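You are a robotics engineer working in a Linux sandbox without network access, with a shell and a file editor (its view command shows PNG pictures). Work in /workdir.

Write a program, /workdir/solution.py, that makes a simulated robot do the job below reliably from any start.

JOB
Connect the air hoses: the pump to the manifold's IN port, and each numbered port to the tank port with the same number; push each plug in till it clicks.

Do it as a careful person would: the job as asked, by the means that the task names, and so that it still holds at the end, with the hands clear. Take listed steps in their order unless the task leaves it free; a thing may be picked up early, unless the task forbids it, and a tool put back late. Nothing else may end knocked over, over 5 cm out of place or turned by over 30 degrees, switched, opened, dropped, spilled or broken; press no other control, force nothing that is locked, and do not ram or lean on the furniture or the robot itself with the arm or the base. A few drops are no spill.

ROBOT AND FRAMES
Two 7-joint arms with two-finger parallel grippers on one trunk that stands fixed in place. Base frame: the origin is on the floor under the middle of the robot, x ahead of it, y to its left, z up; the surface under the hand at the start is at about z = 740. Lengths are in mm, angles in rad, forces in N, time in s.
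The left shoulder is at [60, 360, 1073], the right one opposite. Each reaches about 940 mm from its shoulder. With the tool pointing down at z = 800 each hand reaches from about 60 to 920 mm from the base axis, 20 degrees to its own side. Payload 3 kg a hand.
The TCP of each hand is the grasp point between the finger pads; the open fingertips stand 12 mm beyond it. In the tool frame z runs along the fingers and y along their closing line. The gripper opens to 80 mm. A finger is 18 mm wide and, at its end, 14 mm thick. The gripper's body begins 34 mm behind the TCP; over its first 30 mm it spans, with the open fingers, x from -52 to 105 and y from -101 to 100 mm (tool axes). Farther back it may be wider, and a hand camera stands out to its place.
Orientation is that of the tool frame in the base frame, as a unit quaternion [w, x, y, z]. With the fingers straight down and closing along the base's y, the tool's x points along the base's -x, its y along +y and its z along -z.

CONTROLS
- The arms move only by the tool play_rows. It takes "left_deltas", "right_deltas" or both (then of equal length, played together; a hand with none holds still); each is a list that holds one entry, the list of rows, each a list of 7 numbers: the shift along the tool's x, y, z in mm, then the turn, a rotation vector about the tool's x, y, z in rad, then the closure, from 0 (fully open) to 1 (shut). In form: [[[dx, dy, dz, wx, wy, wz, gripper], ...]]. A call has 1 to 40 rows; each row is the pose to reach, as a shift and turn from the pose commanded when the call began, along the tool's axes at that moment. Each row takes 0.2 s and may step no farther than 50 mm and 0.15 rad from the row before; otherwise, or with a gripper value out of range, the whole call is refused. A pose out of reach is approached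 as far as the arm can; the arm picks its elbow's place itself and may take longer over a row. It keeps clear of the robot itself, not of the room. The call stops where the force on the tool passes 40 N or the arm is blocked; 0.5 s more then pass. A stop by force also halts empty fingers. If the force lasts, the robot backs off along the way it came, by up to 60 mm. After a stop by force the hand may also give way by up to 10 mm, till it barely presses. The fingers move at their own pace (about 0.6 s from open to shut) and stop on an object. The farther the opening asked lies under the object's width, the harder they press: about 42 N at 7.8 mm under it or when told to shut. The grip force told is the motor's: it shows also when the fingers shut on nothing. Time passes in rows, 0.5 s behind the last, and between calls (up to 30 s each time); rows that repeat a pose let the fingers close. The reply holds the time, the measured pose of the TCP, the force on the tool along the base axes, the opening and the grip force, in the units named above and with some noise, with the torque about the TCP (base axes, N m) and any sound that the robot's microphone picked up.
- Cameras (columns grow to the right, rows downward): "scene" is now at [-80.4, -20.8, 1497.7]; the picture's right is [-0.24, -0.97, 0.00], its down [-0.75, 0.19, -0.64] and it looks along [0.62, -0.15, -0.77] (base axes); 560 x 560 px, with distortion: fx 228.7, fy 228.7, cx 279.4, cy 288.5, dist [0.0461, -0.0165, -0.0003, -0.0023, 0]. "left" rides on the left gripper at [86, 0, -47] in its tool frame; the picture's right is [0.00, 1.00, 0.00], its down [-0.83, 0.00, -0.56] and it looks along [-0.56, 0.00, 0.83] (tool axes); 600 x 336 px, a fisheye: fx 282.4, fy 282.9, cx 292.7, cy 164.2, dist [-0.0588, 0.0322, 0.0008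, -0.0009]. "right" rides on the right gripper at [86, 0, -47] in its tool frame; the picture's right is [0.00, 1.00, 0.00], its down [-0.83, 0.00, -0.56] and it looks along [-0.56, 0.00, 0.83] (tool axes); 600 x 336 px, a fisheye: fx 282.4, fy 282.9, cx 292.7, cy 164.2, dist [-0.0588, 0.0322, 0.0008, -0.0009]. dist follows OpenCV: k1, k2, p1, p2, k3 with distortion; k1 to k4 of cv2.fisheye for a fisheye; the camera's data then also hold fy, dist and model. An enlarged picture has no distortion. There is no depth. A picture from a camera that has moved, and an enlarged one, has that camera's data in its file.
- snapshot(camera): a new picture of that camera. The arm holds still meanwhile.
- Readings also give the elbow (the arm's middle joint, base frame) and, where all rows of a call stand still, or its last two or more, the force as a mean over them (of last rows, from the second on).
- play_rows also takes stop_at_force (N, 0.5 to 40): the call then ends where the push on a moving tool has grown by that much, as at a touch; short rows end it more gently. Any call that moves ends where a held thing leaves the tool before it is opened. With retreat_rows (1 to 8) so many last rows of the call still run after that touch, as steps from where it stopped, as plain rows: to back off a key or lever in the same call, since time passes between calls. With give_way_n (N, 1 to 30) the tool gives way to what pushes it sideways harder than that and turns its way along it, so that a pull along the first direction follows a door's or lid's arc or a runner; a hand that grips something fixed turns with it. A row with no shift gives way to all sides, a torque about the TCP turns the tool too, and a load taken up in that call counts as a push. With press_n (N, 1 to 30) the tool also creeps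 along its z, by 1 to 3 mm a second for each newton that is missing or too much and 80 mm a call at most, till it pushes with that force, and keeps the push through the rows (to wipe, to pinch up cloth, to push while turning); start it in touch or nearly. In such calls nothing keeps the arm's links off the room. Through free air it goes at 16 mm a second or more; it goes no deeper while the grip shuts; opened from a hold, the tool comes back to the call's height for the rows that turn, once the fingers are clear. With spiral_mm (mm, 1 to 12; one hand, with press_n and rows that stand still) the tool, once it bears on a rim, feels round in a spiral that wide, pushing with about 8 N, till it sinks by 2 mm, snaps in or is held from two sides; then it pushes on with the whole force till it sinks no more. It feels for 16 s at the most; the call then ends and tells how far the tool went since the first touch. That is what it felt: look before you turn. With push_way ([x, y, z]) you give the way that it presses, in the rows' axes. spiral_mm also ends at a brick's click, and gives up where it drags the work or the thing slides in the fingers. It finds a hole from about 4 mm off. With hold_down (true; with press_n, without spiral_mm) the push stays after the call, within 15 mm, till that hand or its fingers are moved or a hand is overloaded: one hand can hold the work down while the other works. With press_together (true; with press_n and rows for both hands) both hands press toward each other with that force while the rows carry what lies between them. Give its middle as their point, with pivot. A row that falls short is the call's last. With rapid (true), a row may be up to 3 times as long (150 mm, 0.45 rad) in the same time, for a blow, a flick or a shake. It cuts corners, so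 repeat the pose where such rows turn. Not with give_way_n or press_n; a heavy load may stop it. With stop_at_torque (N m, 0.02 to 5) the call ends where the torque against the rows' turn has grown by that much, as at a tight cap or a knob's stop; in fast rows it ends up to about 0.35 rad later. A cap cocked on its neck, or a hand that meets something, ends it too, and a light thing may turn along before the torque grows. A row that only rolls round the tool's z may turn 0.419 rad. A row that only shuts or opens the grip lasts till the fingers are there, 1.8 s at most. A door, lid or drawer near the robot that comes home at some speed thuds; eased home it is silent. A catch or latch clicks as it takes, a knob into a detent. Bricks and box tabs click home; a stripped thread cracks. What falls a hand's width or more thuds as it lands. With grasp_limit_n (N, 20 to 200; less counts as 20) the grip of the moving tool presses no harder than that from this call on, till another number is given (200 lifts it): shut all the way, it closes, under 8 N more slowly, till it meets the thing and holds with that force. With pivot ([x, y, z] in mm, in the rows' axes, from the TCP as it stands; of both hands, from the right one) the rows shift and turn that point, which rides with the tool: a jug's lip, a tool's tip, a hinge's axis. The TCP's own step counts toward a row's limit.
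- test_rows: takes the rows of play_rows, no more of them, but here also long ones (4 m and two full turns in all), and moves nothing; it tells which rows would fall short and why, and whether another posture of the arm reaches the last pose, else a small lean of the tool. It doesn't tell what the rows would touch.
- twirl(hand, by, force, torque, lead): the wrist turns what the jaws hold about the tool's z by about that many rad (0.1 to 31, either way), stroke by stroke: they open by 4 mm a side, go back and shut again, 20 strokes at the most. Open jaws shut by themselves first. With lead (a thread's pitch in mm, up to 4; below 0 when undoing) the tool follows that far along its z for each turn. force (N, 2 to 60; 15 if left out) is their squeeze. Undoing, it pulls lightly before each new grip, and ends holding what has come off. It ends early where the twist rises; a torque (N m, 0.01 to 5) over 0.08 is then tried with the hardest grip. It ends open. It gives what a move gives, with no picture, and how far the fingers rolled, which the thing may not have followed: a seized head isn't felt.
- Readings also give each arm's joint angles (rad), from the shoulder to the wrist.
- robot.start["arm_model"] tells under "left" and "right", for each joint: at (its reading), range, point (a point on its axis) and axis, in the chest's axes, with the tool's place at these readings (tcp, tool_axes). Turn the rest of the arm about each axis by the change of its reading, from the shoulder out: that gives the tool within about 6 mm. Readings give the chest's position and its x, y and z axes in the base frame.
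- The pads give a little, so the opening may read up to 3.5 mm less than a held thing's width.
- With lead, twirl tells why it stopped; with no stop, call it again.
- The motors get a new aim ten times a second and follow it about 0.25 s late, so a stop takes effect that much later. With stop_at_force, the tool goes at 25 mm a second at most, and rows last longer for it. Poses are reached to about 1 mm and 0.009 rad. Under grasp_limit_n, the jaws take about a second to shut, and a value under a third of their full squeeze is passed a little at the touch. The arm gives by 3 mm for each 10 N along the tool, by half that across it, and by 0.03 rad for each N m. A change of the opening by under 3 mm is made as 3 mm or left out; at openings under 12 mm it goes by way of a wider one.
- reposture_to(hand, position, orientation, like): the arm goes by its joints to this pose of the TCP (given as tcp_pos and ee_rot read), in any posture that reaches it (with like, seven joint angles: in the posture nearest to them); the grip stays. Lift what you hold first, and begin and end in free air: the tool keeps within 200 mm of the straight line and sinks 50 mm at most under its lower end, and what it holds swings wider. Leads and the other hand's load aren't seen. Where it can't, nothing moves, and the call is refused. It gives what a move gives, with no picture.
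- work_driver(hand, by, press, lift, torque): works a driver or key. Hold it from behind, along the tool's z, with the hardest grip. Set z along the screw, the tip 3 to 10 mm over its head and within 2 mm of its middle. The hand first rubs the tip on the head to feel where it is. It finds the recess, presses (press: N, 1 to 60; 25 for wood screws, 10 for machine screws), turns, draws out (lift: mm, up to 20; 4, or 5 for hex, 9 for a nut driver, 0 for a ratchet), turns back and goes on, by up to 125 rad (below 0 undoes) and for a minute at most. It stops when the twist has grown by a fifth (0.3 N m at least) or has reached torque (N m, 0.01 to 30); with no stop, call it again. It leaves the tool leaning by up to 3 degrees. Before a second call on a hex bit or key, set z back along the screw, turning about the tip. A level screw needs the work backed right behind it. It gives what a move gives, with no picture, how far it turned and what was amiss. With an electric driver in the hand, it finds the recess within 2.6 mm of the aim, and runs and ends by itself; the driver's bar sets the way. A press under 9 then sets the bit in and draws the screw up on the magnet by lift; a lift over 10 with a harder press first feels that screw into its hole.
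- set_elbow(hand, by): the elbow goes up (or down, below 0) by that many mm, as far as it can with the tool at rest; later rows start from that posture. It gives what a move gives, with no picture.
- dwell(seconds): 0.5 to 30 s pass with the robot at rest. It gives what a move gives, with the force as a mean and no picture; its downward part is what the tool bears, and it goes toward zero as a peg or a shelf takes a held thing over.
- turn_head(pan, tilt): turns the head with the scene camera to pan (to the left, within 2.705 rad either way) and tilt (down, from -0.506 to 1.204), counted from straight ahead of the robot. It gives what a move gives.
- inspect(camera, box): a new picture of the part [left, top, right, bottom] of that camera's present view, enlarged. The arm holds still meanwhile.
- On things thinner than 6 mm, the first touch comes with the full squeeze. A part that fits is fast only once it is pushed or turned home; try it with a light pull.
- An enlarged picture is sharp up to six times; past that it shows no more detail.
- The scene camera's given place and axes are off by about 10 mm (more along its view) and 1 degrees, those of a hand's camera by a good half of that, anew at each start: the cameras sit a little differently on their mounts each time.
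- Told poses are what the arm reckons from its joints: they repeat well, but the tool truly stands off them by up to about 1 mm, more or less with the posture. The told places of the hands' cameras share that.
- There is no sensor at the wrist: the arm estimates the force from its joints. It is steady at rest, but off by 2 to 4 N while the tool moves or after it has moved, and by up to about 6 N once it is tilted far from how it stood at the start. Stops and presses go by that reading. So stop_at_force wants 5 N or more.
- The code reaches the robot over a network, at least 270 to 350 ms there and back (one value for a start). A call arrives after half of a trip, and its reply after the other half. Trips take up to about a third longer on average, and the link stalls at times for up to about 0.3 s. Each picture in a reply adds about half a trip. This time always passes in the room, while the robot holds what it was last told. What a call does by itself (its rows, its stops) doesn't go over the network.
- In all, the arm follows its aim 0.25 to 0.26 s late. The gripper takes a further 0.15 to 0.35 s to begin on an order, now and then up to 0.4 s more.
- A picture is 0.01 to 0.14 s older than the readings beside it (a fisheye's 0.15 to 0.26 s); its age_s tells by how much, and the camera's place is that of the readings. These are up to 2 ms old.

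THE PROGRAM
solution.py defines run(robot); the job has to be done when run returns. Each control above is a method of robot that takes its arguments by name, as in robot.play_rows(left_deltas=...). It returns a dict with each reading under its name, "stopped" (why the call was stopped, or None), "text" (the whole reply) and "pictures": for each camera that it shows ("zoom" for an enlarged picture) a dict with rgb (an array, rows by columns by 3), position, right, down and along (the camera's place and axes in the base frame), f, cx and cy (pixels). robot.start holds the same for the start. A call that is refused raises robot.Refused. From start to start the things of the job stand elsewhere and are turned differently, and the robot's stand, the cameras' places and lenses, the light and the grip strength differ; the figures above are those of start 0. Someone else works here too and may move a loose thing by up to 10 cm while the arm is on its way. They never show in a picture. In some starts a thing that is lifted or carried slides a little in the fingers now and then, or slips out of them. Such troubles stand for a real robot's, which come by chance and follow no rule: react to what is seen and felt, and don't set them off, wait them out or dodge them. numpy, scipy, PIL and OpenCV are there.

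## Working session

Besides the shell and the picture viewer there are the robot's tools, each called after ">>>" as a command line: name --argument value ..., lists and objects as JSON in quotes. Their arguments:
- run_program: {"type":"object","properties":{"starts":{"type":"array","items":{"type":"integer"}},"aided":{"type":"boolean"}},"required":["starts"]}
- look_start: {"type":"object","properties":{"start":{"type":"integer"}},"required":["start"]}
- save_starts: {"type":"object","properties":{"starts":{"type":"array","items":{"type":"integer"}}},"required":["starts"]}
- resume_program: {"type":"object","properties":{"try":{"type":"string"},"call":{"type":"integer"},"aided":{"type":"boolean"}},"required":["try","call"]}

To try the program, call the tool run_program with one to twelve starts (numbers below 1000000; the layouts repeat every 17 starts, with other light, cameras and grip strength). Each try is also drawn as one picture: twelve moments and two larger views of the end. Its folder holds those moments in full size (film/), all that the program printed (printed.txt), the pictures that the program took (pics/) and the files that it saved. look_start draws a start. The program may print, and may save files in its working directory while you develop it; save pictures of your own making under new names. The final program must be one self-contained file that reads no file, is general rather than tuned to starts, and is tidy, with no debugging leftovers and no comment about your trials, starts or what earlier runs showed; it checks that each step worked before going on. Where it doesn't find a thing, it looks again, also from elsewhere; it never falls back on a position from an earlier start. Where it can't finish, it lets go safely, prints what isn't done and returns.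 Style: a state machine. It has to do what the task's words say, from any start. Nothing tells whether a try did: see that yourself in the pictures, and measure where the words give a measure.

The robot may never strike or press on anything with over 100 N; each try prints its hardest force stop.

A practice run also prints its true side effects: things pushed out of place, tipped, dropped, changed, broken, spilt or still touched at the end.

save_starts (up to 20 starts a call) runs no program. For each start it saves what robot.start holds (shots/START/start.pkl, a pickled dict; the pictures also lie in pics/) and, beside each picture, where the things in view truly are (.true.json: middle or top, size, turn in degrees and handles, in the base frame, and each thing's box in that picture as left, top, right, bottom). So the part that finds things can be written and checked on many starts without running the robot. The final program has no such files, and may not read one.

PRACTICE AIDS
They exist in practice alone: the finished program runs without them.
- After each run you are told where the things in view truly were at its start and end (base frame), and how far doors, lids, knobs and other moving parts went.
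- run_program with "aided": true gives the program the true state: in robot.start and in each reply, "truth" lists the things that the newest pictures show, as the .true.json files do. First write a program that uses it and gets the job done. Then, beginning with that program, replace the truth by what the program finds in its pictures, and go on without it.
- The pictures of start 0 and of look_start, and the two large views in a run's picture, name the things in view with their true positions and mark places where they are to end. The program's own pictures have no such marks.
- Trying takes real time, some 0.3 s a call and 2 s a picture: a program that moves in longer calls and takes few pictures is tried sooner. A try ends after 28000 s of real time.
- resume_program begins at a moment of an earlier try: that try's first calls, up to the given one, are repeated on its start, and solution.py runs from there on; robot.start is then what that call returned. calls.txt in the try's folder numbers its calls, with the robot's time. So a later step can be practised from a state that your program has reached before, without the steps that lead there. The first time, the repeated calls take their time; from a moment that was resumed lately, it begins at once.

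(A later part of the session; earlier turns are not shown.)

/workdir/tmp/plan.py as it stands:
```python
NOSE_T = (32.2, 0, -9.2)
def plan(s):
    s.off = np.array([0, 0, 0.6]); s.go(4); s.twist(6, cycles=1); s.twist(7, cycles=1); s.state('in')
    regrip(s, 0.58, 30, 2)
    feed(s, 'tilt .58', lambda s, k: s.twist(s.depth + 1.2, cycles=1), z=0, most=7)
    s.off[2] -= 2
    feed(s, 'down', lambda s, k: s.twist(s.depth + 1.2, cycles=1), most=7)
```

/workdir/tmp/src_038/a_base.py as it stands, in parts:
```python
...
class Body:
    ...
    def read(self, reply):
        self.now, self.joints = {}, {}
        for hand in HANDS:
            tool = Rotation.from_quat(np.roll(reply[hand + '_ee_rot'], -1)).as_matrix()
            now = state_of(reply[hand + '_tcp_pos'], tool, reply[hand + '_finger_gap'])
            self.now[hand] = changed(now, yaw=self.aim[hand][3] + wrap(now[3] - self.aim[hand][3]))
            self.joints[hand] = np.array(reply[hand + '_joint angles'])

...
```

```bash
cd /workdir; diff tmp/src_038/e_job.py src/e_job.py; for f in a_base b_rings c_plugs d_room z_debug; do diff tmp/src_038/$f.py src/$f.py; done; cat tmp/src_038/z_debug.py
```

```text
10c10,11
< HELD_NOSE = axes(pose((0, 0, 0), 0, GRIP_TILT)).T @ (NOSE - GRIP_SPOT, 0, BARREL - FINGER_DROP)
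---
> # Once the plug stands in its port, it is held with the whole pads: its nose is then here from the TCP.
> FIRM_NOSE = np.array([30., 0., -2.])
12c13
< TWIST = 0.11
---
> TWIST, BEAR_DOWN = 0.11, 1.2
216c217
<             return self.take_at_port
---
>             return self.return_to_port
499c500,506
<         return self.push
---
>         self.twist_to(7.5)
>         self.check_hold()
>         self.move({'right': [changed(body.now['right'], gap=gap) for gap in (0, GRIP_GAP)]})
>         return self.grip_firmly
> 
>     def plan_hold(self, tilt):
>         self.tilt, self.nose = tilt, FIRM_NOSE @ axes(pose((0, 0, 0), 0, tilt))
501,505c508,511
<     def take_at_port(self):
<         """Takes hold again of a plug that has stayed in its port without clicking."""
<         port = self.port
<         self.nose, self.tilt, self.lag = HELD_NOSE, GRIP_TILT, np.zeros(3)
<         grip = changed(self.nose_at(port.along(5)), gap=GRIP_GAP)
---
>     def return_to_port(self):
>         """Sets the open fingers round a plug that has stayed in its port without clicking."""
>         self.plan_hold(GRIP_TILT)
>         grip = changed(self.nose_at(self.port.along(5)), gap=GRIP_GAP)
510d515
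<         self.settle(grip)
512,514c517,534
<         self.move({'right': [changed(self.body.aim['right'], gap=0)]})
<         self.check_hold()
<         self.depth = 5.
---
>         return self.grip_firmly
> 
>     def grip_firmly(self):
>         """Grips the plug in its port with the whole pads, as upright as there is room for: so it twists truest."""
>         port, body = self.port, self.body
>         now = body.now['right']
>         tip = np.r_[(now[:3] + axes(now) @ (self.nose * (1, 0, 1)))[:2], PORT_HEIGHT]
>         for tilt in (0.1, 0.2, 0.3, 0.4, GRIP_TILT):
>             self.plan_hold(tilt)
>             ends = [self.nose_at(port.along(SEATED + 5), roll) for roll in (-TWIST, TWIST)]
>             if self.room.clearance(ends) > 0 and body.arms['right'].posture(ends[0], body.joints['right'])[1] < 1:
>                 break
>         grip = changed(self.nose_at(tip), gap=GRIP_GAP)
>         self.move({'right': [grip] * 2}, step=5)
>         self.settle(grip)
>         self.move({'right': [changed(body.aim['right'], gap=0)]})
>         self.depth = (tip - port.point) @ heading(port.device.yaw)
>         self.lag = body.aim['right'][:3] - self.nose_at(port.along(self.depth))[:3] - BEAR_DOWN * UP
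524c544
<         """Pushes the plug on till it clicks, ever more slowly, so that the device stays where it is."""
---
>         """Pushes the plug on till it clicks, and bears down on it so that the device stays where it is."""
529c549
<             self.twist_to(self.depth + np.interp(self.depth, (7, 14), (1.3, 0.45)))
---
>             self.twist_to(self.depth + np.interp(self.depth, (7, 11), (2.2, 1.2)))
546c566
<         now, grip = changed(self.body.now['right'], gap=0), changed(self.grip, gap=0)
---
>         now, grip = changed(self.body.now['right'], gap=0), changed(self.grip, tilt=self.tilt, gap=0)
13c13
<         for name in ('survey','spread','pick','sight_port','push','release','free_plug','recover','find_devices','line_up','take_at_port'):
---
>         for name in ('survey','spread','pick','sight_port','push','release','free_plug','recover','find_devices','line_up','return_to_port','grip_firmly'):
32,33c32
<             self.say('>>', name, self.calls, self.t, *([self.port.device.name, self.port.offset] if name == 'push' else []))
<             if name == 'push': self.dev0 = self.dev()
---
>             self.say('>>', name, self.calls, self.t, *([self.port.device.name, self.port.offset, self.tilt, self.depth, self.lag, self.F, self.body.now['right'][6]] if name == 'push' else []))
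58c57
<         return [t['centre'][:2] + [t['yaw']] for t in self.truth or [] if 'hose' not in t['name'] and 'mat' not in t['name'] and norm(np.array(t['centre'][:2]) - self.port.device.centre[:2]) < 70]
---
>         return [t['centre'][:2] + [t['yaw']] for t in self.truth or [] if 'hose' not in t['name'] and 'mat' not in t['name'] and norm(np.array(t['centre'][:2]) - self.port.device.centre[:2]) < 70 or ('manifold' in t['name'] and self.port.device.name == 'manifold')]


# ======================================================== debugging only
import pickle
np.set_printoptions(precision=1, suppress=True, linewidth=250)
MOST_TROUBLES = 5
class Dbg(Job):
    def __init__(self, robot):
        self.f = open('log.txt', 'w'); self.truth = None; self.calls = 0; self.t = 0; self.F = np.zeros(3)
        for name in ('inspect','play_rows','reposture_to','test_rows','snapshot','turn_head'):
            setattr(robot, name, self.count(getattr(robot, name)))
        super().__init__(robot)
        for name in ('survey','spread','pick','sight_port','push','release','free_plug','recover','find_devices','line_up','take_at_port'):
            if hasattr(self, name): setattr(self, name, self.wrap(name, getattr(self, name)))
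    def count(self, fn):
        def g(**k):
            self.calls += 1
            if self.calls > 1200: raise KeyboardInterrupt('too many calls')
            r = fn(**k); self.t = r.get('t', self.t); self.F = np.array(r.get('right_wrist_force', self.F)); self.truth = r.get('truth', self.truth)
            if r.get('stopped') and 'stop_at_force' not in k: self.say('   STOP', self.calls, r['stopped'][:150])
            if 'like' in k and self.nose is None: self.say('   repost', self.calls, k['hand'])
            h = [l for l in r['text'].splitlines() if l.startswith('heard') and 'snap' not in l]
            if h: self.say('   HEARD', self.calls, h)
            return r
        return g
    def say(self, *a):
        print(*[np.round(x, 2) if isinstance(x, (float, np.floating)) else x for x in a], file=self.f, flush=True)
    def calibrate_hand_camera(self, m):
        super().calibrate_hand_camera(m); self.say('cal', self.body.mend['right'][:3], np.degrees(self.body.mend['right'][3:]))
    def wrap(self, name, fn):
        def g():
            self.say('>>', name, self.calls, self.t, *([self.port.device.name, self.port.offset] if name == 'push' else []))
            if name == 'push': self.dev0 = self.dev()
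            try: r = fn()
            except Exception as e:
                self.say('!!', repr(e), self.body.now['right'], self.F, self.body.joints['right']); raise
            if name == 'survey':
                f = lambda p: p and (int(self.room.front(p.centre)), int(self.room.side(p.centre)), int(np.degrees(p.yaw)))
                self.say('hoses', len(self.loose), [[f(p) for p in h] for h in self.hoses], 'mate', f(self.mate))
            return r
        g.__name__ = name
        return g
    def true_plug(self):
        now = self.body.now['right']
        return [t for t in self.truth or [] if t['name'] == 'hose plug' and norm(np.array(t['centre']) - now[:3]) < 30]
    def measure_hold(self):
        old = self.nose; super().measure_hold(); now = self.body.now['right']; t = self.true_plug()
        self.say('   hold', axes(now) @ (self.nose - old), 'nose', axes(now) @ self.nose, now[6], *(['true-model', np.array(t[0]['centre']) - (now[:3] + axes(now) @ self.nose - 20 * heading(now[3])), t[0]['tilt']] if t else []), self.body.joints['right'])
    def level_plug(self):
        try: super().level_plug()
        finally:
            now = self.body.now['right']; t = self.true_plug(); p = GRIP_TILT - self.tilt
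            self.say('   pitch', np.degrees(p), *(['true', t[0]['tilt'] - 90, np.array(t[0]['centre']) - (now[:3] + axes(now) @ self.nose - 20 * (heading(now[3]) + p * UP))] if t else []))
    def carry(self, grips, goals, width=13):
        if len(grips) == 1: self.say('   carry', width, {h: (int(self.room.front(g)), int(self.room.side(g)), int(np.degrees(g[3]))) for h, g in grips.items()}, {h: (int(self.room.front(g)), int(self.room.side(g)), int(np.degrees(g[3]))) for h, g in goals.items()})
        super().carry(grips, goals, width)
    def dev(self):
        return [t['centre'][:2] + [t['yaw']] for t in self.truth or [] if 'hose' not in t['name'] and 'mat' not in t['name'] and norm(np.array(t['centre'][:2]) - self.port.device.centre[:2]) < 70]
    def twist_to(self, depth):
        super().twist_to(depth)
        b = self.body; now = b.now['right']
        self.say('     ', depth, now[:3] + axes(now) @ self.nose - self.port.point, self.F, self.dev(), [t['tilt'] for t in self.true_plug()], b.joints['right'][4:6], b.heard)
def run(robot):
    Dbg(robot).run()
```

```bash
cd /workdir; cat tmp/src_038/a_base.py; cat tmp/src_038/d_room.py
```

```text
"""Connects an air pump, a manifold and two twin tanks with push-fit hoses."""
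from itertools import islice

import cv2
import numpy as np
from scipy.ndimage import median_filter
from scipy.optimize import least_squares, linear_sum_assignment
from scipy.spatial.transform import Rotation

HANDS = ('left', 'right')
UP = np.array([0., 0., 1.])
TABLE = 740.
FINGERS_DOWN = np.diag([-1., 1., -1.])


class Trouble(Exception):
    """A step did not work; the state machine looks again and tries anew."""


# ---------------------------------------------------------------- geometry

def heading(yaw):
    return np.array([np.cos(yaw), np.sin(yaw), 0.])


def across(yaw):
    return np.array([-np.sin(yaw), np.cos(yaw), 0.])


def wrap(angle):
    return (angle + np.pi) % (2 * np.pi) - np.pi


def norm(v):
    return np.linalg.norm(v, axis=-1)


def pose(point, yaw=0., tilt=0., roll=0., gap=80.):
    """A hand's state: x, y, z, yaw, tilt (fingers forward), roll (left side up), gap."""
    return np.array([*point, yaw, tilt, roll, gap], float)


def changed(state, by=(0, 0, 0), **values):
    state = state.copy()
    state[:3] += by
    for name, value in values.items():
        state[('x', 'y', 'z', 'yaw', 'tilt', 'roll', 'gap').index(name)] = value
    return state


def axes(state):
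    return Rotation.from_euler('ZXY', [state[3], state[5], -state[4]]).as_matrix() @ FINGERS_DOWN


def state_of(point, tool, gap=80.):
    yaw, roll, back = Rotation.from_matrix(tool @ FINGERS_DOWN).as_euler('ZXY')
    return pose(point, yaw, -back, roll, gap)


def fill_in(last, goals, step, turn):
    """States of one or two hands through the goals, none farther than `step` and `turn` from the last."""
    states = []
    for goal in goals:
        move = goal - last
        count = int(max(norm(move[:, :3]).max() / step, norm(move[:, 3:6]).max() / turn)) + 1
        for i in range(1, count + 1):
            states.append(last + move * i / count)
            states[-1][:, 6] = goal[:, 6]
        last = goal
    return np.array(states)


# ---------------------------------------------------------------- pictures

class View:
    """A picture and its camera; `mend` (shift, turn) corrects the camera's mounting."""

    def __init__(self, data, mend=np.zeros(6)):
        self.data = data
        self.told_axes = np.array([data['right'], data['down'], data['along']], float).T
        self.told_place = np.array(data['position'], float)
        self.place = self.told_place + self.told_axes @ mend[:3]
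        self.axes = self.told_axes @ Rotation.from_rotvec(mend[3:]).as_matrix()
        self.focal = np.array([data['f'], data.get('fy', data['f'])])
        self.middle = np.array([data['cx'], data['cy']])
        self.rgb = data['rgb']

    def project(self, points):
        local = (np.asarray(points, float) - self.place) @ self.axes
        flat = local[..., :2] / np.maximum(local[..., 2:], 1e-3)
        r = norm(flat)[..., None] + 1e-9
        k = self.data.get('dist')
        if self.data.get('model') == 'fisheye':
            t = np.arctan(r)
            flat = flat * t * (1 + k[0] * t**2 + k[1] * t**4 + k[2] * t**6 + k[3] * t**8) / r
        elif k is not None:
            flat = flat * (1 + k[0] * r**2 + k[1] * r**4)
        return flat * self.focal + self.middle

    def ray(self, pixels):
        """Lines of sight of an enlarged (undistorted) picture."""
        flat = (np.asarray(pixels, float) - self.middle) / self.focal
        rays = np.concatenate([flat, np.ones_like(flat[..., :1])], -1) @ self.axes.T
        return rays / norm(rays)[..., None]

    def hit(self, pixels, point, normal=UP):
        rays = self.ray(pixels)
        return self.place + rays * ((point - self.place) @ normal / (rays @ normal))[..., None]

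    def shows(self, points, margin=0):
        pixels = self.project(points)
        return np.all((pixels >= margin) & (pixels <= np.array(self.rgb.shape[1::-1]) - 1 - margin), -1)

    def sample(self, points, image=None):
        """Colours at a two-dimensional array of points."""
        pixels = self.project(points).astype(np.float32)
        image = self.rgb.astype(np.float32) if image is None else image
        return cv2.remap(image, pixels[..., 0], pixels[..., 1], cv2.INTER_LINEAR, borderMode=cv2.BORDER_REPLICATE)


# ---------------------------------------------------------------- the robot

class Arm:
    """An arm's kinematics."""

    def __init__(self, start, hand):
        model, chest, turn = start['arm_model'][hand], start['chest position'], np.array(start['chest axes'])
        self.zero, self.limits = np.array(model['at']), np.array(model['range']).T
        self.points, self.axes = chest + model['point'] @ turn, model['axis'] @ turn
        self.frame = chest + (model['tcp'] + np.r_[np.zeros((1, 3)), model['tool_axes']]) @ turn

    def state(self, joints):
        """The hand's state at these joint angles."""
        frame = self.frame
        for point, axis, angle in list(zip(self.points, self.axes, joints - self.zero))[::-1]:
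            frame = point + Rotation.from_rotvec(axis * angle).apply(frame - point)
        return state_of(frame[0], (frame[1:] - frame[0]).T)

    def posture(self, state, like):
        """Joint angles near `like` that reach the state with the forearm unrolled, and by how much they miss it."""
        def misfit(joints):
            reached = self.state(joints)
            turn = Rotation.from_matrix(axes(state).T @ axes(reached)).as_rotvec()
            return np.r_[reached[:3] - state[:3], 200 * turn, 3 * joints[4], 0.3 * (joints - like)]

        low, high = self.limits[0] + 0.08, self.limits[1] - 0.08
        fit = least_squares(misfit, np.clip(like, low, high), bounds=(low, high), max_nfev=40)
        return fit.x, norm(fit.fun[:6])


class Body:
    """Moves the hands through lists of states and takes enlarged pictures."""

    def __init__(self, robot):
        self.robot, self.heard = robot, ''
        self.aim = {hand: pose((0, 0, 0)) for hand in HANDS}
        self.read(robot.start)
        self.aim = {hand: self.now[hand].copy() for hand in HANDS}
        self.arms = {hand: Arm(robot.start, hand) for hand in HANDS}
        self.lens = dict(robot.start['pictures'])
        self.mend = {camera: np.zeros(6) for camera in self.lens}
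        self.mount = {}
        for hand in HANDS:
            view, tool = View(self.lens[hand]), axes(self.now[hand])
            self.mount[hand] = tool.T @ (view.place - self.now[hand][:3]), tool.T @ view.axes

    def read(self, reply):
        self.now, self.joints = {}, {}
        for hand in HANDS:
            tool = Rotation.from_quat(np.roll(reply[hand + '_ee_rot'], -1)).as_matrix()
            now = state_of(reply[hand + '_tcp_pos'], tool, reply[hand + '_finger_gap'])
            self.now[hand] = changed(now, yaw=self.aim[hand][3] + wrap(now[3] - self.aim[hand][3]))
            self.joints[hand] = np.array(reply[hand + '_joint angles'])

    def steps(self, paths, step, turn):
        return fill_in(np.array([self.aim[hand] for hand in paths]), np.stack(list(paths.values()), 1), step, turn)

    def rows(self, hand, states):
        tool = axes(self.aim[hand])
        return [[*(tool.T @ (s[:3] - self.aim[hand][:3])).tolist(),
                 *Rotation.from_matrix(tool.T @ axes(s)).as_rotvec().tolist(),
                 float(np.clip(1 - s[6] / 80, 0, 1))] for s in states]

    def play(self, paths, step=48., turn=0.13, **options):
        """Runs {hand: [state, ...]}; returns why it stopped, or None."""
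        states = self.steps(paths, step, turn)
        while len(states):
            start = np.array([self.aim[hand] for hand in paths])
            within = norm(states[:40, :, 3:6] - start[:, 3:6]).max(1) < 2.4
            count = len(within) if within.all() else int(np.argmin(within))
            part, states = states[:count], states[count:]
            rows = {hand + '_deltas': [self.rows(hand, part[:, i])] for i, hand in enumerate(paths)}
            reply = self.robot.play_rows(**rows, **options)
            self.aim.update(zip(paths, part[-1].copy()))
            self.read(reply)
            self.heard += ' '.join(line for line in reply['text'].splitlines() if line.startswith('heard'))
            if reply['stopped']:
                for i, hand in enumerate(paths):
                    self.aim[hand] = self.aim_after_stop(hand, start[i], part[-1, i], reply['stopped'])
                return reply['stopped']
        return None

    def aim_after_stop(self, hand, start, goal, why):
        now = self.now[hand]
        way = goal[:3] - start[:3]
        if "row's line" in why and norm(way) > 0 and np.allclose(start[3:6], goal[3:6]):
            return changed(start, way * ((now[:3] - start[:3]) @ way) / (way @ way), gap=goal[6])
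        return changed(now, gap=goal[6])

    def arrived(self, hand):
        miss = self.now[hand] - self.aim[hand]
        return norm(miss[:3]) < 6 and norm(miss[3:6]) < 0.06

    def reposture(self, hand, state, joints):
        orientation = np.roll(Rotation.from_matrix(axes(state)).as_quat(), 1)
        reply = self.robot.reposture_to(hand=hand, position=state[:3].tolist(), orientation=orientation.tolist(),
                                        like=list(joints))
        self.aim[hand] = changed(state, gap=self.aim[hand][6])
        self.read(reply)
        if reply['stopped']:
            self.aim[hand] = self.now[hand].copy()

    def camera(self, name):
        """The camera as it stands now, with its whole field of view."""
        data = self.lens[name]
        if name in HANDS:
            tool, (place, turn) = axes(self.now[name]), self.mount[name]
            right, down, along = (tool @ turn).T
            data = dict(data, position=self.now[name][:3] + tool @ place, right=right, down=down, along=along)
        return View(data, self.mend[name])

    def look(self, name, points):
        """An enlarged picture that takes in the given points."""
        whole = self.camera(name)
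        pixels = whole.project(np.reshape(points, (-1, 3)))
        size = np.array(whole.rgb.shape[1::-1])
        half = np.clip(np.ptp(pixels, axis=0).max() / 2, size.max() / 12, size.min() / 2)
        middle = np.clip((pixels.min(0) + pixels.max(0)) / 2, half, size - half)
        box = [int(round(v)) for v in (*(middle - half), *(middle + half))]
        return View(self.robot.inspect(camera=name, box=box)['pictures']['zoom'], self.mend[name])


# ---------------------------------------------------------------- devices

PORT_PITCH, TANK_PITCH = 44., 84.
# Width, depth and height of the pump, a tank and the manifold, by their number of ports.
SIZES = {1: (75, 90, 68), 2: (170, 90, 155), 5: (250, 74, 62)}


class Ring:
    """The ring round an empty port, as the scene camera sees it."""

    def __init__(self, view, centre, yaw):
        self.view, self.yaw = view, yaw
        self.sight = (centre - view.place) @ view.axes
        self.spot = view.hit(view.project(centre), UP * PORT_HEIGHT)
        self.tint = tint(view, centre, yaw)
        side, up = np.meshgrid(np.arange(-11, 11.1, 0.5), np.arange(-36, -13, 0.5))
        self.label = view.sample(centre + side[..., None] * across(yaw) + up[..., None] * UP).min(2)

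    def likeness(self, other):
        """How well the numbers under two rings agree, and their colours."""
        digits = cv2.matchTemplate(self.label, other.label[4:-4, 4:-4], cv2.TM_CCOEFF_NORMED).max()
        return digits - 0.3 * norm(self.tint - other.tint)


def find_rings(views, low, high, yaw):
    x, y = np.meshgrid(np.arange(low[0], high[0], 1.5), np.arange(low[1], high[1], 1.5))
    grid = np.stack([x, y, np.full_like(x, PORT_HEIGHT)], -1)
    found = []
    for view in views:
        for i, j in peaks(ring_score(view, grid, yaw), 0.2, 15)[:12]:
            centre, turn, share = fit_ring(view, grid[i, j], yaw, free_yaw=True)
            if share > 0.7 and view.shows(centre, 14):
                found.append((norm(view.project(centre) - view.rgb.shape[0] / 2), Ring(view, centre, turn)))
    rings = []
    for _, ring in sorted(found, key=lambda item: item[0]):
        if all(norm(ring.spot - other.spot) > 15 for other in rings):
            rings.append(ring)
    return sorted(rings, key=lambda ring: ring.spot[1])


class Port:
    def __init__(self, device, offset, ring):
        self.device, self.offset, self.ring = device, offset, ring
        self.clicked = False

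    @property
    def point(self):
        return self.device.centre + self.offset * across(self.device.yaw)

    def along(self, depth):
        """The point on the port's axis that lies `depth` inside the device's face."""
        return self.point + depth * heading(self.device.yaw)


class Device:
    """A box with a row of ports on its face; heading(yaw) leads into the ports."""

    def __init__(self, name, rings, pitch=0.):
        self.name = name
        self.ports = [Port(self, (i - (len(rings) - 1) / 2) * pitch, ring) for i, ring in enumerate(rings)]
        self.settle([(port, port.ring.spot) for port in self.ports], rings[0].yaw)

    def settle(self, sightings, yaw):
        """Takes its place from pairs of a port and where that was seen."""
        (first, a), (last, b) = sightings[0], sightings[-1]
        if first is not last:
            yaw = np.arctan2(*((b - a) * np.sign(last.offset - first.offset))[1::-1]) - np.pi / 2
        self.yaw = wrap(yaw)
        self.centre = np.mean([spot - port.offset * across(yaw) for port, spot in sightings], 0)

    def find_again(self, rings):
        """Moves to where most of its rings are seen; returns the pairs of port and ring."""
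        def matches(centre, yaw):
            return [(port, ring) for port in self.ports for ring in rings
                    if norm(ring.tint - port.ring.tint) < 0.12
                    and norm(centre + port.offset * across(yaw) - ring.spot) < 10]

        places = [(ring.spot - port.offset * across(ring.yaw), ring.yaw)
                  for port in self.ports for ring in rings if not port.clicked]
        places = [(self.centre, self.yaw)] + [p for p in places if norm(p[0] - self.centre) < 125]
        seen = matches(*max(places, key=lambda p: len(matches(*p)) - norm(p[0] - self.centre) / 200))
        if seen and max(norm(port.point - ring.spot) for port, ring in seen) > 3:
            self.settle([(port, ring.spot) for port, ring in seen], seen[0][1].yaw)
        return seen


def even_row(rings):
    """The five rings that follow each other at the manifold's pitch."""
    def unevenness(row):
        return abs(norm(np.diff([ring.spot for ring in row], axis=0)) - PORT_PITCH).max()

    row = min((rings[i:i + 5] for i in range(len(rings) - 4)), key=unevenness, default=None)
    if row is None or unevenness(row) > 6:
        raise Trouble('the manifold is not in sight')
    return row


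def recognise(rings):
    """The devices, manifold first, and the pairs of ports that are to be joined."""
    def colourfulness(ring):
        return np.ptp(ring.tint)

    if len(rings) != 10:
        raise Trouble(f'{len(rings)} ports are in sight, not ten')
    row = even_row(rings)
    others = [ring for ring in rings if ring not in row]
    outlet = min(others, key=colourfulness)
    others.remove(outlet)
    if max(abs(norm(others[i].spot - others[i + 1].spot) - TANK_PITCH) for i in (0, 2)) > 9:
        raise Trouble('the two tanks are not in sight')
    manifold, pump = Device('manifold', row, PORT_PITCH), Device('pump', [outlet])
    tanks = [Device('right tank', others[:2], TANK_PITCH), Device('left tank', others[2:], TANK_PITCH)]
    inlet = min(manifold.ports, key=lambda port: colourfulness(port.ring))
    numbered, tank_ports = [p for p in manifold.ports if p is not inlet], tanks[0].ports + tanks[1].ports
    pairs = linear_sum_assignment([[-a.ring.likeness(b.ring) for b in tank_ports] for a in numbered])
    links = [(numbered[i], tank_ports[j]) for i, j in zip(*pairs)] + [(inlet, pump.ports[0])]
    links = [sorted(link, key=lambda port: port.point[1]) for link in links]
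    return [manifold, pump, *tanks], sorted(links, key=lambda link: -norm(link[0].point - link[1].point))


# ---------------------------------------------------------------- room for the hands

def block(x, y, z, spacing=12):
    """Points that fill a box."""
    ranges = [np.linspace(low, high, int((high - low) / spacing) + 2) for low, high in (x, y, z)]
    return np.stack(np.meshgrid(*ranges), -1).reshape(-1, 3)


HAND_SHAPE = np.concatenate([
    block((-20, 20), (-101, 101), (-60, -34)), block((-31, 31), (-101, 101), (-110, -60), 20),
    block((-52, -29), (-45, 45), (-83, -46)), block((-50, 50), (-50, 50), (-260, -115), 30),
    [(x, y, z) for x, z in ((71, -63), (92, -50), (105, -70), (86, -83)) for y in (-14, 0, 14)]])
FINGER_SHAPE = np.array([(x, y, z) for x in (-9, 9) for z, thick in ((12, 14), (0, 16), (-17, 21)) for y in (0, thick)])
TRAVEL_HEIGHT = TABLE + 85.


class Room:
    """The row of devices, the mat before them, and what the hands must keep clear of."""

    def __init__(self, devices):
        self.devices = devices
        self.origin, self.yaw = devices[0].centre.copy(), devices[0].yaw
        self.forward, self.leftward = heading(self.yaw), across(self.yaw)
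        reach = [self.side(d.centre) + sign * SIZES[len(d.ports)][0] / 2 for d in devices for sign in (-1, 1)]
        self.span = min(reach), max(reach)
        self.mat_edge = 0.

    def front(self, points):
        """How far points lie in front of the devices' faces."""
        return (self.origin - points[..., :3]) @ self.forward

    def side(self, points):
        return (points[..., :3] - self.origin) @ self.leftward

    def point(self, front, side, height):
        front, side, height = (np.asarray(v, float)[..., None] for v in (front, side, height))
        return self.origin - front * self.forward + side * self.leftward + (height - self.origin[2]) * UP

    def ground(self, points):
        return TABLE + MAT_THICKNESS * (self.front(points) < self.mat_edge)

    def find_mat(self, view):
        """Finds the mat's front edge as the sharpest lasting change of colour."""
        fronts, sides = np.arange(110., 380), np.arange(-120., 120, 3)
        colours = np.log(view.sample(self.point(fronts[:, None], sides, TABLE + MAT_THICKNESS / 2)) + 10)
        profile = median_filter(np.median(colours, 1), (21, 1), mode='nearest')
        steps = [norm(profile[i - 8:i].mean(0) - profile[i:i + 8].mean(0)) for i in range(8, len(fronts) - 8)]
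        self.mat_edge = fronts[8 + np.argmax(steps)]

    def boxes(self):
        """Middle, yaw and half sizes of the devices, the plugs in them, and the clutter beside them."""
        for device in self.devices:
            width, depth, height = SIZES[len(device.ports)]
            middle = device.centre + heading(device.yaw) * depth / 2
            yield np.r_[middle[:2], TABLE], device.yaw, (depth / 2, width / 2, height + MAT_THICKNESS)
            for port in device.ports:
                if port.clicked:
                    yield port.along(-18), device.yaw, (18, BARREL, BARREL)
        for side in (self.span[0] - 225, self.span[1] + 225):
            yield self.point(0, side, TABLE), self.yaw, (180, 200, 68)

    def clearance(self, states):
        """The least distance of the hand, in any of these states, from anything that stands."""
        clouds = []
        for state in np.reshape(states, (-1, 7)):
            finger = FINGER_SHAPE + (0, max(state[6], 12) / 2, 0)
            clouds.append(state[:3] + np.concatenate([HAND_SHAPE, finger, finger * (1, -1, 1)]) @ axes(state).T)
        cloud = np.concatenate(clouds)
        return min((abs((cloud - middle) @ np.array([heading(yaw), across(yaw), UP]).T) - half).max(1).min()
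                   for middle, yaw, half in self.boxes())

    def route(self, start, goal):
        """Five states that lead up, round and down to the goal, or None where no way is clear."""
        wanted = min(15, self.clearance(start), self.clearance(goal)) - 1
        for rise, back in ((0, 0), (0, 140), (40, 140), (110, 140), (200, 220)):
            raised = [changed(s, z=max(s[2], TRAVEL_HEIGHT + rise)) for s in (start, goal)]
            backed = [changed(s, -self.forward * max(0, back - self.front(s))) for s in raised]
            path = [raised[0], backed[0], backed[1], raised[1], goal]
            if self.clearance(fill_in(start[None], np.array(path)[:, None], 15, 0.1)) >= wanted:
                return path
        return None
```

```bash
cd /workdir; ls runs | tail -30; cat tmp/ex.sh; cat tmp/x8.py | head -120
```

```text
029_start3
029_start7
030_start0
031_start0
032_start0
033_start0
034_start10
034_start3
035_start10
035_start3
036_start18
036_start22
036_start26
036_start31
037_start22
037_start26
038_start34
038_start35
038_start36
038_start38
038_start39
038_start40
039_start38
040_start38
041_start38
042_start38
043_start38
044_start34
044_start38
044_start39
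cd /workdir; (cat src/[a-z]_*.py; cat tmp/x8.py; cat tmp/plan.py) > solution.py; python3 -c "import ast;ast.parse(open('solution.py').read())"

class Bench:
    def __init__(s, robot, nose, yaw=None, depth=-3):
        st = robot.start
        st['pictures'] = {c: robot.snapshot(camera=c)['pictures'][c] for c in HANDS}
        if 'arm_model' not in st: st['arm_model'] = pickle.load(open('/workdir/shots/0/start.pkl', 'rb'))['arm_model']
        s.f = open('log.txt', 'w'); s.r = st; s.robot = robot
        fn = robot.play_rows
        def g(**k):
            s.r = fn(**k); return s.r
        robot.play_rows = g
        s.b = b = Body(robot); b.aim['right'][6] = 0
        now = b.now['right']; s.yaw, s.tilt = now[3], now[4]; s.way = heading(s.yaw)
        s.nose = (Rotation.from_euler('z', 0).apply(nose)) @ axes(now)
        s.port = now[:3] + axes(now) @ s.nose - depth * s.way
        b.look('right', cube(s.port + 20 * UP, 70)); s.off = np.zeros(3); s.depth = depth
        s.go(depth); s.state('begin')
    def say(s, *a): print(*a, file=s.f, flush=True)
    def at(s, d, roll=0, yaw=0, tilt=0):
        p = pose(s.port + d * s.way + s.off, s.yaw + yaw, s.tilt + tilt, roll, gap=0); return changed(p, -axes(p) @ s.nose)
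    def go(s, d, step=1.5, hold=1):
        s.b.play({'right': [s.at(d)] * hold}, step=step); s.depth = d
    def twist(s, d, amp=0.11, rows=8, cycles=2):
        n = int(rows * cycles); d0 = s.depth
        s.b.play({'right': [s.at(d0 + (d - d0) * i / n, amp * np.sin(2 * np.pi * i / rows)) for i in range(1, n + 1)]}, turn=0.149); s.depth = d
    def state(s, *a):
        now = s.b.now['right']; s.miss = now[:3] + axes(now) @ s.nose - s.port
        T = s.r.get('truth', [])
        dev = [t for t in T if 'hose' not in t['name'] and 'mat' not in t['name'] and 'bin' not in t['name']]
        dev = min(dev, key=lambda t: norm(np.array(t['centre'][:2]) - s.port[:2] - 45 * s.way[:2] - HINT), default=None)
        pl = min([t for t in T if t['name'] == 'hose plug'], key=lambda t: norm(t['centre'] - now[:3]), default=None)
        i = lambda v: [int(x) for x in v]
        s.say(*a, round(s.depth, 1), s.miss, 'F', np.array(s.r['right_wrist_force']), dev and i(dev['centre'][:2] + [dev['yaw']]), pl and i(pl['centre'] + [pl['tilt']]), s.b.joints['right'][4:6], s.b.heard)
        return 'snap' in s.b.heard
HINT = np.zeros(2)
def run(robot):
    plan(Bench(robot, np.array(NOSE_T)))
def facts(s):
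    now = s.b.now['right']; T = s.r.get('truth', [])
    dev = [t for t in T if 'hose' not in t['name'] and 'mat' not in t['name'] and 'bin' not in t['name']]
    dev = min(dev, key=lambda t: norm(np.array(t['centre'][:2]) - s.port[:2] - 45 * s.way[:2] - HINT))
    pl = min([t for t in T if t['name'] == 'hose plug'], key=lambda t: norm(t['centre'] - now[:3]))
    s.miss = now[:3] + axes(now) @ s.nose - s.port
    yaw = np.radians(dev['yaw'] + 90); half = 37 if 'manifold' in dev['name'] else 45
    rel = (np.array(pl['centre'][:2]) - dev['centre'][:2]) @ heading(yaw)[:2] + 20 + half
    return rel, np.array(dev['centre'][:2]), pl['tilt']
def trial(s, name, step, most=12, zgain=0., z0=0., first=4, stop=7.4):
    s.off = np.array([0, 0, z0]); s.go(-3, hold=2); rel, d0, tilt = facts(s)
    s.go(first); out = []
    for k in range(40):
        step(s, k); rel, d, tilt = facts(s); s.off[2] -= zgain * s.miss[2]
        out.append('%.0f/%.0f(%d,%.1f,%.0f)' % (rel, (d - d0) @ s.way[:2], tilt - 90, s.miss[2], -s.r['right_wrist_force'][0]))
        if 'snap' in s.b.heard or rel >= stop or (d - d0) @ s.way[:2] >= most: break
    s.say(name, ' '.join(out), s.b.joints['right'][4:6], s.b.heard)
    if 'snap' in s.b.heard: raise SystemExit
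    for k in range(10):
        if facts(s)[0] < -1: break
        s.twist(s.depth - 4, cycles=1)
    rel, d, tilt = facts(s); shift = np.r_[d - d0, 0]; s.say('   out', rel, shift, tilt)
    s.port = s.port + shift; s.depth -= shift @ s.way
def wig(s, feed, fn, n, **k):
    d0 = s.depth
    s.b.play({'right': [s.at(d0 + feed * i / n, *fn(i)) for i in range(1, n + 1)]}, turn=0.44 if k else 0.149, **k); s.depth += feed
def run(robot):
    try: plan(Bench(robot, np.array(NOSE_T)))
    except SystemExit: pass
def regrip(s, tilt, behind, above):
    now = changed(s.b.now['right'], gap=0); tip = now[:3] + axes(now) @ s.nose
    s.depth = (tip - s.port) @ s.way; s.off = np.zeros(3)
    s.b.play({'right': [now, changed(now, gap=24)]}); s.state('open')
    s.tilt = tilt; s.nose = np.array([behind, 0, -above]) @ axes(pose((0, 0, 0), 0, tilt))
    goal = changed(s.at(s.depth), gap=24)
    s.b.play({'right': [goal] * 2}, step=5)
    for _ in range(2): s.b.play({'right': [changed(s.b.aim['right'], 0.8 * (goal[:3] - s.b.now['right'][:3]))] * 2})
    s.state('placed'); s.off = s.b.aim['right'][:3] - goal[:3]
    s.b.play({'right': [changed(s.b.aim['right'], gap=0)]}); s.state('shut', s.b.now['right'][6], s.off)
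def feed(s, name, step, most=8, z=None, zgain=0.6):
    rel, d0, tilt = facts(s); out = []
    for k in range(30):
        step(s, k); rel, d, tilt = facts(s); F = s.r['right_wrist_force']
        if z is not None: s.off[2] -= zgain * (s.miss[2] - z)
        out.append('%.0f/%.0f(%d,%.1f,%.0f,%.0f)' % (rel, (d - d0) @ s.way[:2], tilt - 90, s.miss[2], -F[0], F[2]))
        if 'snap' in s.b.heard or (d - d0) @ s.way[:2] >= most: break
    s.say(name, ' '.join(out), s.b.joints['right'][4:6], s.b.heard)
    if 'snap' in s.b.heard: raise SystemExit
```

```bash
cd /workdir; for s in 34 35 36 38 39 40; do echo == $s; python3 - <<EOF
import re
L=open('runs/038_start$s/log.txt').read().splitlines()
i=0
while i<len(L):
    if L[i].startswith('>> push'):
        h=L[i]; j=i+1
        while j<len(L) and L[j].startswith('      '): j+=1
        rows=L[i+1:j]
        print(h[8:].ljust(40), len(rows), '|', rows[-1][5:120] if rows else '', '|', L[j][:30] if L[j].startswith('!!') else '')
        i=j
    else: i+=1
EOF
done
```

```text
== 34
104 197.7 manifold -44.0                 6 |  12.26 [10.4 -0.2 -1.1] [-3.   1.1 -0.9] [[774.0, -223.0, -89.0]] [91] [ 0.  -0.2] heard: snap | 
140 267.2 left tank 42.0                 6 |  12.26 [9.8 0.9 0.2] [-4.   2.4 -0.6] [[782.0, 100.0, -90.0]] [89] [0.1 0.5] heard: snap | 
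176 339.1 right tank -42.0               7 |  12.92 [10.  -0.5 -1.6] [-5.2 -0.4 -0.7] [[786.0, -450.0, -89.0]] [93] [-0.2 -0.2] heard: snap | 
212 413.2 manifold 0.0                   7 |  12.92 [10.4  0.9 -0.9] [-5.7  0.  -2. ] [[777.0, -223.0, -89.0]] [91] [ 0.2 -0.2] heard: snap | 
247 486.0 manifold 44.0                  9 |  14.01 [11.7  0.8 -1.5] [-3.6  3.  -1.5] [[780.0, -223.0, -90.0]] [93] [ 0.1 -0.1] heard: snap | 
287 568.4 left tank -42.0                5 |  11.51 [ 9.4  0.2 -0.1] [-4.6 -1.3  2.9] [[784.0, 100.0, -89.0]] [88] [0.1 0.2] heard: snap | 
320 633.5 right tank 42.0                11 |  14.91 [12.1  1.2 -1.1] [-4.7  3.1 -0.2] [[790.0, -450.0, -90.0]] [94] [-0.2 -0.2] heard: snap | 
359 723.3 manifold -88.0                 36 |  26.16 [23.3 -0.7 -0.2] [-3.7 -0.6 -0.4] [[792.0, -221.0, -86.0]] [94] [ 0.2 -0.2]  | !! Trouble('the plug did not c
438 970.4 manifold -88.0                 10 |  14.46 [12.6  0.5 -1.2] [-3.9 -1.7 -0.4] [[796.0, -221.0, -85.0]] [92] [ 0.1 -0.2] heard: snap | 
477 1058.7 manifold 88.0                 10 |  14.46 [13.4  1.1 -1.1] [-3.9  2.1 -2.4] [] [93] [ 0.1 -0.1] heard: snap | 
516 1146.4 pump 0.0                      8 |  13.5 [11.4 -0.6 -0.9] [-4.3 -0.8 -1.1] [[792.0, -43.0, -89.0]] [91] [0.2 0. ] heard: snap | 
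== 35
104 201.7 manifold -44.0                 8 |  13.5 [11.3 -0.9 -1.3] [-8.5 -0.7 -1.6] [[778.0, -238.0, -90.0]] [92] [ 0.1 -0.2] heard: snap | 
141 279.7 left tank 42.0                 10 |  14.46 [13.   0.9  0.6] [-4.1  3.1  1.1] [[793.0, 85.0, -92.0]] [88] [0.1 0.5] heard: snap | 
181 370.2 right tank -42.0               7 |  12.92 [10.4 -0.8 -1. ] [-10.9  -0.9  -1.5] [[783.0, -465.0, -91.0]] [94] [-0.2 -0.2] heard: snap | 
217 446.6 manifold 0.0                   7 |  12.92 [10.3  0.2 -0.5] [-9.1  0.5  2.4] [[781.0, -238.0, -90.0]] [90] [ 0.2 -0.2] heard: snap | 
252 520.5 manifold 44.0                  8 |  13.5 [11.9 -0.1 -0.9] [-9.8  1.2 -0.6] [] [90] [ 0.1 -0.1] heard: snap | 
290 599.2 left tank -42.0                6 |  12.26 [ 9.7 -0.4  0.5] [-8.4 -1.3 -0.1] [[796.0, 85.0, -91.0]] [89] [0.1 0.3] heard: snap | 
326 672.7 right tank 42.0                7 |  12.92 [11.   0.3 -1.2] [-7.   0.8 -2.4] [[786.0, -465.0, -91.0]] [92] [-0.2 -0.2] heard: snap | 
360 746.4 manifold -88.0                 7 |  12.92 [11.5 -0.4 -0.6] [-8.6 -0.7 -1. ] [[786.0, -238.0, -91.0]] [91] [ 0.1 -0.2] heard: snap | 
394 820.9 manifold 88.0                  13 |  15.81 [15.2 -0.1 -0.4] [-7.8  3.3 -1.3] [] [92] [0.1 0.1] heard: snap | 
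437 923.0 pump 0.0                       10 |  14.46 [13.5 -1.  -0.5] [-5.7  0.  -3.2] [[797.0, -59.0, -90.0]] [90] [0.2 0. ] heard: snap | 
== 36
103 202.9 manifold -44.0                 11 |  14.91 [13.3 -0.4 -1.5] [-6.5 -0.6 -0.5] [[814.0, -228.0, -90.0]] [93] [ 0.1 -0.1] heard: snap | 
144 295.7 left tank 42.0                 10 |  14.46 [13.3  2.2 -0.3] [-4.2  4.3 -2.1] [[826.0, 95.0, -92.0]] [91] [0.  0.6] heard: snap | 
184 386.7 right tank -42.0               12 |  15.36 [14.  -0.9 -1.4] [-5.2 -1.8 -2.3] [[825.0, -456.0, -89.0]] [93] [-0.4 -0.1] heard: snap | 
224 483.9 manifold 0.0                   8 |  13.5 [11.4  0.4 -0.7] [-2.9 -0.7 -0.2] [[817.0, -228.0, -90.0]] [91] [ 0.1 -0.1] heard: snap | 
261 564.0 manifold 44.0                  8 |  13.5 [11.6  0.5 -1.1] [-5.5  1.2 -0.8] [] [93] [ 0.1 -0.1] heard: snap | 
298 644.1 left tank -42.0                6 |  12.26 [10.7 -0.9 -0.1] [-4.2  0.6 -0.5] [[829.0, 95.0, -91.0]] [90] [0.  0.3] heard: snap | 
334 718.3 right tank 42.0                9 |  14.01 [12.3  1.2 -1.8] [-4.3  1.5 -2.2] [[828.0, -455.0, -90.0]] [93] [-0.2 -0.1] heard: snap | 
372 804.4 manifold -88.0                 15 |  16.71 [15.3 -0.2 -0.8] [-3.8 -1.5 -2.4] [[824.0, -228.0, -89.0]] [90] [ 0.2 -0.1] heard: snap | 
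415 912.2 manifold 88.0                  9 |  14.01 [12.9  0.2 -0.4] [-2.6  1.7 -1.9] [] [90] [0.1 0. ] heard: snap | 
453 998.8 pump 0.0                       8 |  13.5 [11.7  0.6 -0.4] [-5.9 -3.2  0.4] [[829.0, -48.0, -90.0]] [91] [0.1 0.1] heard: snap | 
== 38
104 203.6 manifold -44.0                 11 |  14.91 [13.  -0.5 -1.4] [-3.3  0.4 -1.1] [[777.0, -239.0, -88.0]] [91] [ 0.1 -0.2] heard: snap | 
145 295.8 left tank 42.0                 9 |  14.01 [12.2  1.9  0.3] [-3.7  2.1 -1.1] [[782.0, 85.0, -91.0]] [88] [0.1 0.4] heard: snap | 
182 379.5 right tank -42.0               9 |  14.01 [12.4 -1.7 -1.3] [-4.3 -1.7 -2.2] [[790.0, -466.0, -88.0]] [93] [-0.2 -0.2] heard: snap | 
221 466.1 manifold 0.0                   8 |  13.5 [11.3  0.3 -0.9] [-7.9 -3.2 -1.5] [[780.0, -238.0, -88.0]] [91] [ 0.3 -0.2] heard: snap | 
256 543.6 manifold 44.0                  7 |  12.92 [10.9  0.7 -1.2] [-3.8  1.1 -2.4] [] [92] [ 0.1 -0.2] heard: snap | 
292 619.0 left tank -42.0                6 |  12.26 [10.2 -0.7 -0.7] [-6.8 -2.8 -1. ] [[785.0, 85.0, -90.0]] [91] [0.1 0.2] heard: snap | 
328 692.5 right tank 42.0                12 |  15.36 [13.4  1.7 -1.9] [-2.8  3.2 -1.2] [[793.0, -465.0, -89.0]] [93] [-0.2 -0.2] heard: snap | 
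369 789.9 manifold -88.0                 17 |  17.61 [16.   0.4 -0.2] [-5.  -1.7 -2.4] [[788.0, -238.0, -88.0]] [93] [ 0.2 -0.2] heard: snap | 
415 909.5 manifold 88.0                  36 |  26.16 [24.5  0.3  0.5] [ 0.   0.3 -1.5] [] [94] [ 0.8 -0. ]  | !! Trouble('the plug did not c
494 1164.9 manifold 88.0                 20 |  18.96 [18.3 -0.9  0.1] [-3.5 -0.6  2.2] [] [93] [0.3 0. ] heard: snap | 
546 1300.2 pump 0.0                      23 |  20.31 [19.8  0.2 -0.1] [-3.2  1.  -3.6] [[803.0, -60.0, -88.0]] [90] [0.4 0.1]  | !! Trouble('the plug did not c
612 1494.8 pump 0.0                      23 |  20.31 [19.7  0.5  0.3] [-3.3  0.3 -3. ] [[817.0, -60.0, -88.0]] [91] [0.4 0.1]  | !! Trouble('the plug did not c
687 1710.0 pump 0.0                      13 |  15.81 [15.4  0.3  0.2] [-1.9 -0.9 -3.6] [[823.0, -59.0, -88.0]] [91] [0.2 0.1] heard: snap | 
== 39
108 208.0 manifold -44.0                 12 |  15.36 [14.1 -1.2 -0.6] [-5.2  0.4 -2.9] [[765.0, -227.0, -90.0]] [90] [ 0.1 -0.2] heard: snap | 
149 302.6 left tank 42.0                 9 |  14.01 [12.6  1.3  0.1] [-2.8  1.4 -0.3] [[779.0, 97.0, -92.0]] [93] [0.1 0.5] heard: snap | 
188 388.6 right tank -42.0               17 |  17.61 [16.  -0.2  0.1] [-4.2 -3.  -0.3] [[772.0, -453.0, -90.0]] [94] [-0.4 -0.2] heard: snap | 
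235 506.9 manifold 0.0                   8 |  13.5 [10.4  0.1 -2. ] [-6.7 -1.4 -1.7] [[768.0, -226.0, -90.0]] [93] [ 0.2 -0.2] heard: snap | 
270 583.6 manifold 44.0                  12 |  15.36 [13.9  0.1  0.3] [-4.6 -1.  -0.2] [[771.0, -226.0, -91.0]] [94] [ 0.2 -0.1] heard: snap | 
313 680.1 left tank -42.0                8 |  13.5 [12.2 -1.5 -0.3] [-2.7 -2.7 -2.1] [[782.0, 97.0, -90.0]] [90] [0.1 0.3] heard: snap | 
349 759.5 right tank 42.0                36 |  26.16 [24.5  1.1 -0. ] [-4.4  2.9 -2.1] [[786.0, -454.0, -94.0]] [93] [-0.2 -0.2]  | !! Trouble('the plug did not c
426 1006.3 right tank 42.0               14 |  16.26 [14.7  0.6 -1.2] [-5.7  2.3 -2. ] [[788.0, -454.0, -95.0]] [93] [-0.1 -0.2] heard: snap | 
467 1109.1 manifold -88.0                21 |  19.41 [18.7 -0.1  0.3] [-1.7 -2.4 -0.7] [[778.0, -226.0, -90.0]] [94] [ 0.3 -0.2] heard: snap | 
515 1242.0 manifold 88.0                 36 |  26.16 [24.8 -0.4  0.7] [-4.8  0.8 -1.1] [] [94] [0.9 0. ]  | !! Trouble('the plug did not c
594 1496.6 manifold 88.0                 14 |  16.26 [15.5 -0.4 -0.7] [-2.9  0.7 -3. ] [] [90] [ 0.2 -0. ] heard: snap | 
640 1606.2 pump 0.0                      13 |  15.81 [15.   0.  -0.2] [-2.2 -1.2 -3.4] [[790.0, -47.0, -91.0]] [91] [0.3 0.1] heard: snap | 
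== 40
103 199.7 manifold -44.0                 12 |  15.36 [13.5 -0.7 -1. ] [-6.7 -0.5 -1.1] [[825.0, -235.0, -89.0]] [90] [ 0.  -0.1] heard: snap | 
143 292.7 left tank 42.0                 12 |  15.36 [14.6  1.   0.1] [-3.8  1.4 -1. ] [[836.0, 89.0, -92.0]] [90] [0.1 0.6] heard: snap | 
185 390.4 right tank -42.0               10 |  14.46 [12.9 -0.8 -0.6] [-6.2 -1.9 -1.5] [[833.0, -462.0, -89.0]] [90] [-0.1 -0.1] heard: snap | 
222 476.3 manifold 0.0                   9 |  14.01 [11.7 -0.1 -1.5] [-6.3 -0.7 -2.1] [[828.0, -235.0, -89.0]] [92] [ 0.1 -0.1] heard: snap | 
259 558.6 manifold 44.0                  11 |  14.91 [13.7  0.3 -0.6] [-5.2 -0.4 -0.7] [[830.0, -235.0, -90.0]] [92] [ 0.1 -0. ] heard: snap | 
299 649.0 left tank -42.0                5 |  11.51 [ 8.8 -0.5 -0.2] [-5.  -1.4 -1.8] [[838.0, 89.0, -91.0]] [90] [0.  0.3] heard: snap | 
333 716.7 right tank 42.0                7 |  12.92 [11.3  0.8 -0.6] [-5.9  4.9 -1.6] [[837.0, -462.0, -90.0]] [91] [-0.1 -0.1] heard: snap | 
368 791.6 manifold -88.0                 12 |  15.36 [13.5 -0.5 -0.9] [-5.   0.3 -3.6] [[834.0, -235.0, -89.0]] [94] [ 0.1 -0.1] heard: snap | 
409 887.4 manifold 88.0                  8 |  13.5 [12.2  0.5 -1. ] [-8.6  1.2 -1.9] [] [92] [0.1 0.1] heard: snap | 
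446 968.5 pump 0.0                       10 |  14.46 [13.5 -0.8 -0.4] [-3.1  1.2 -2.7] [[842.0, -55.0, -90.0]] [91] [0.1 0.1] heard: snap | 
```

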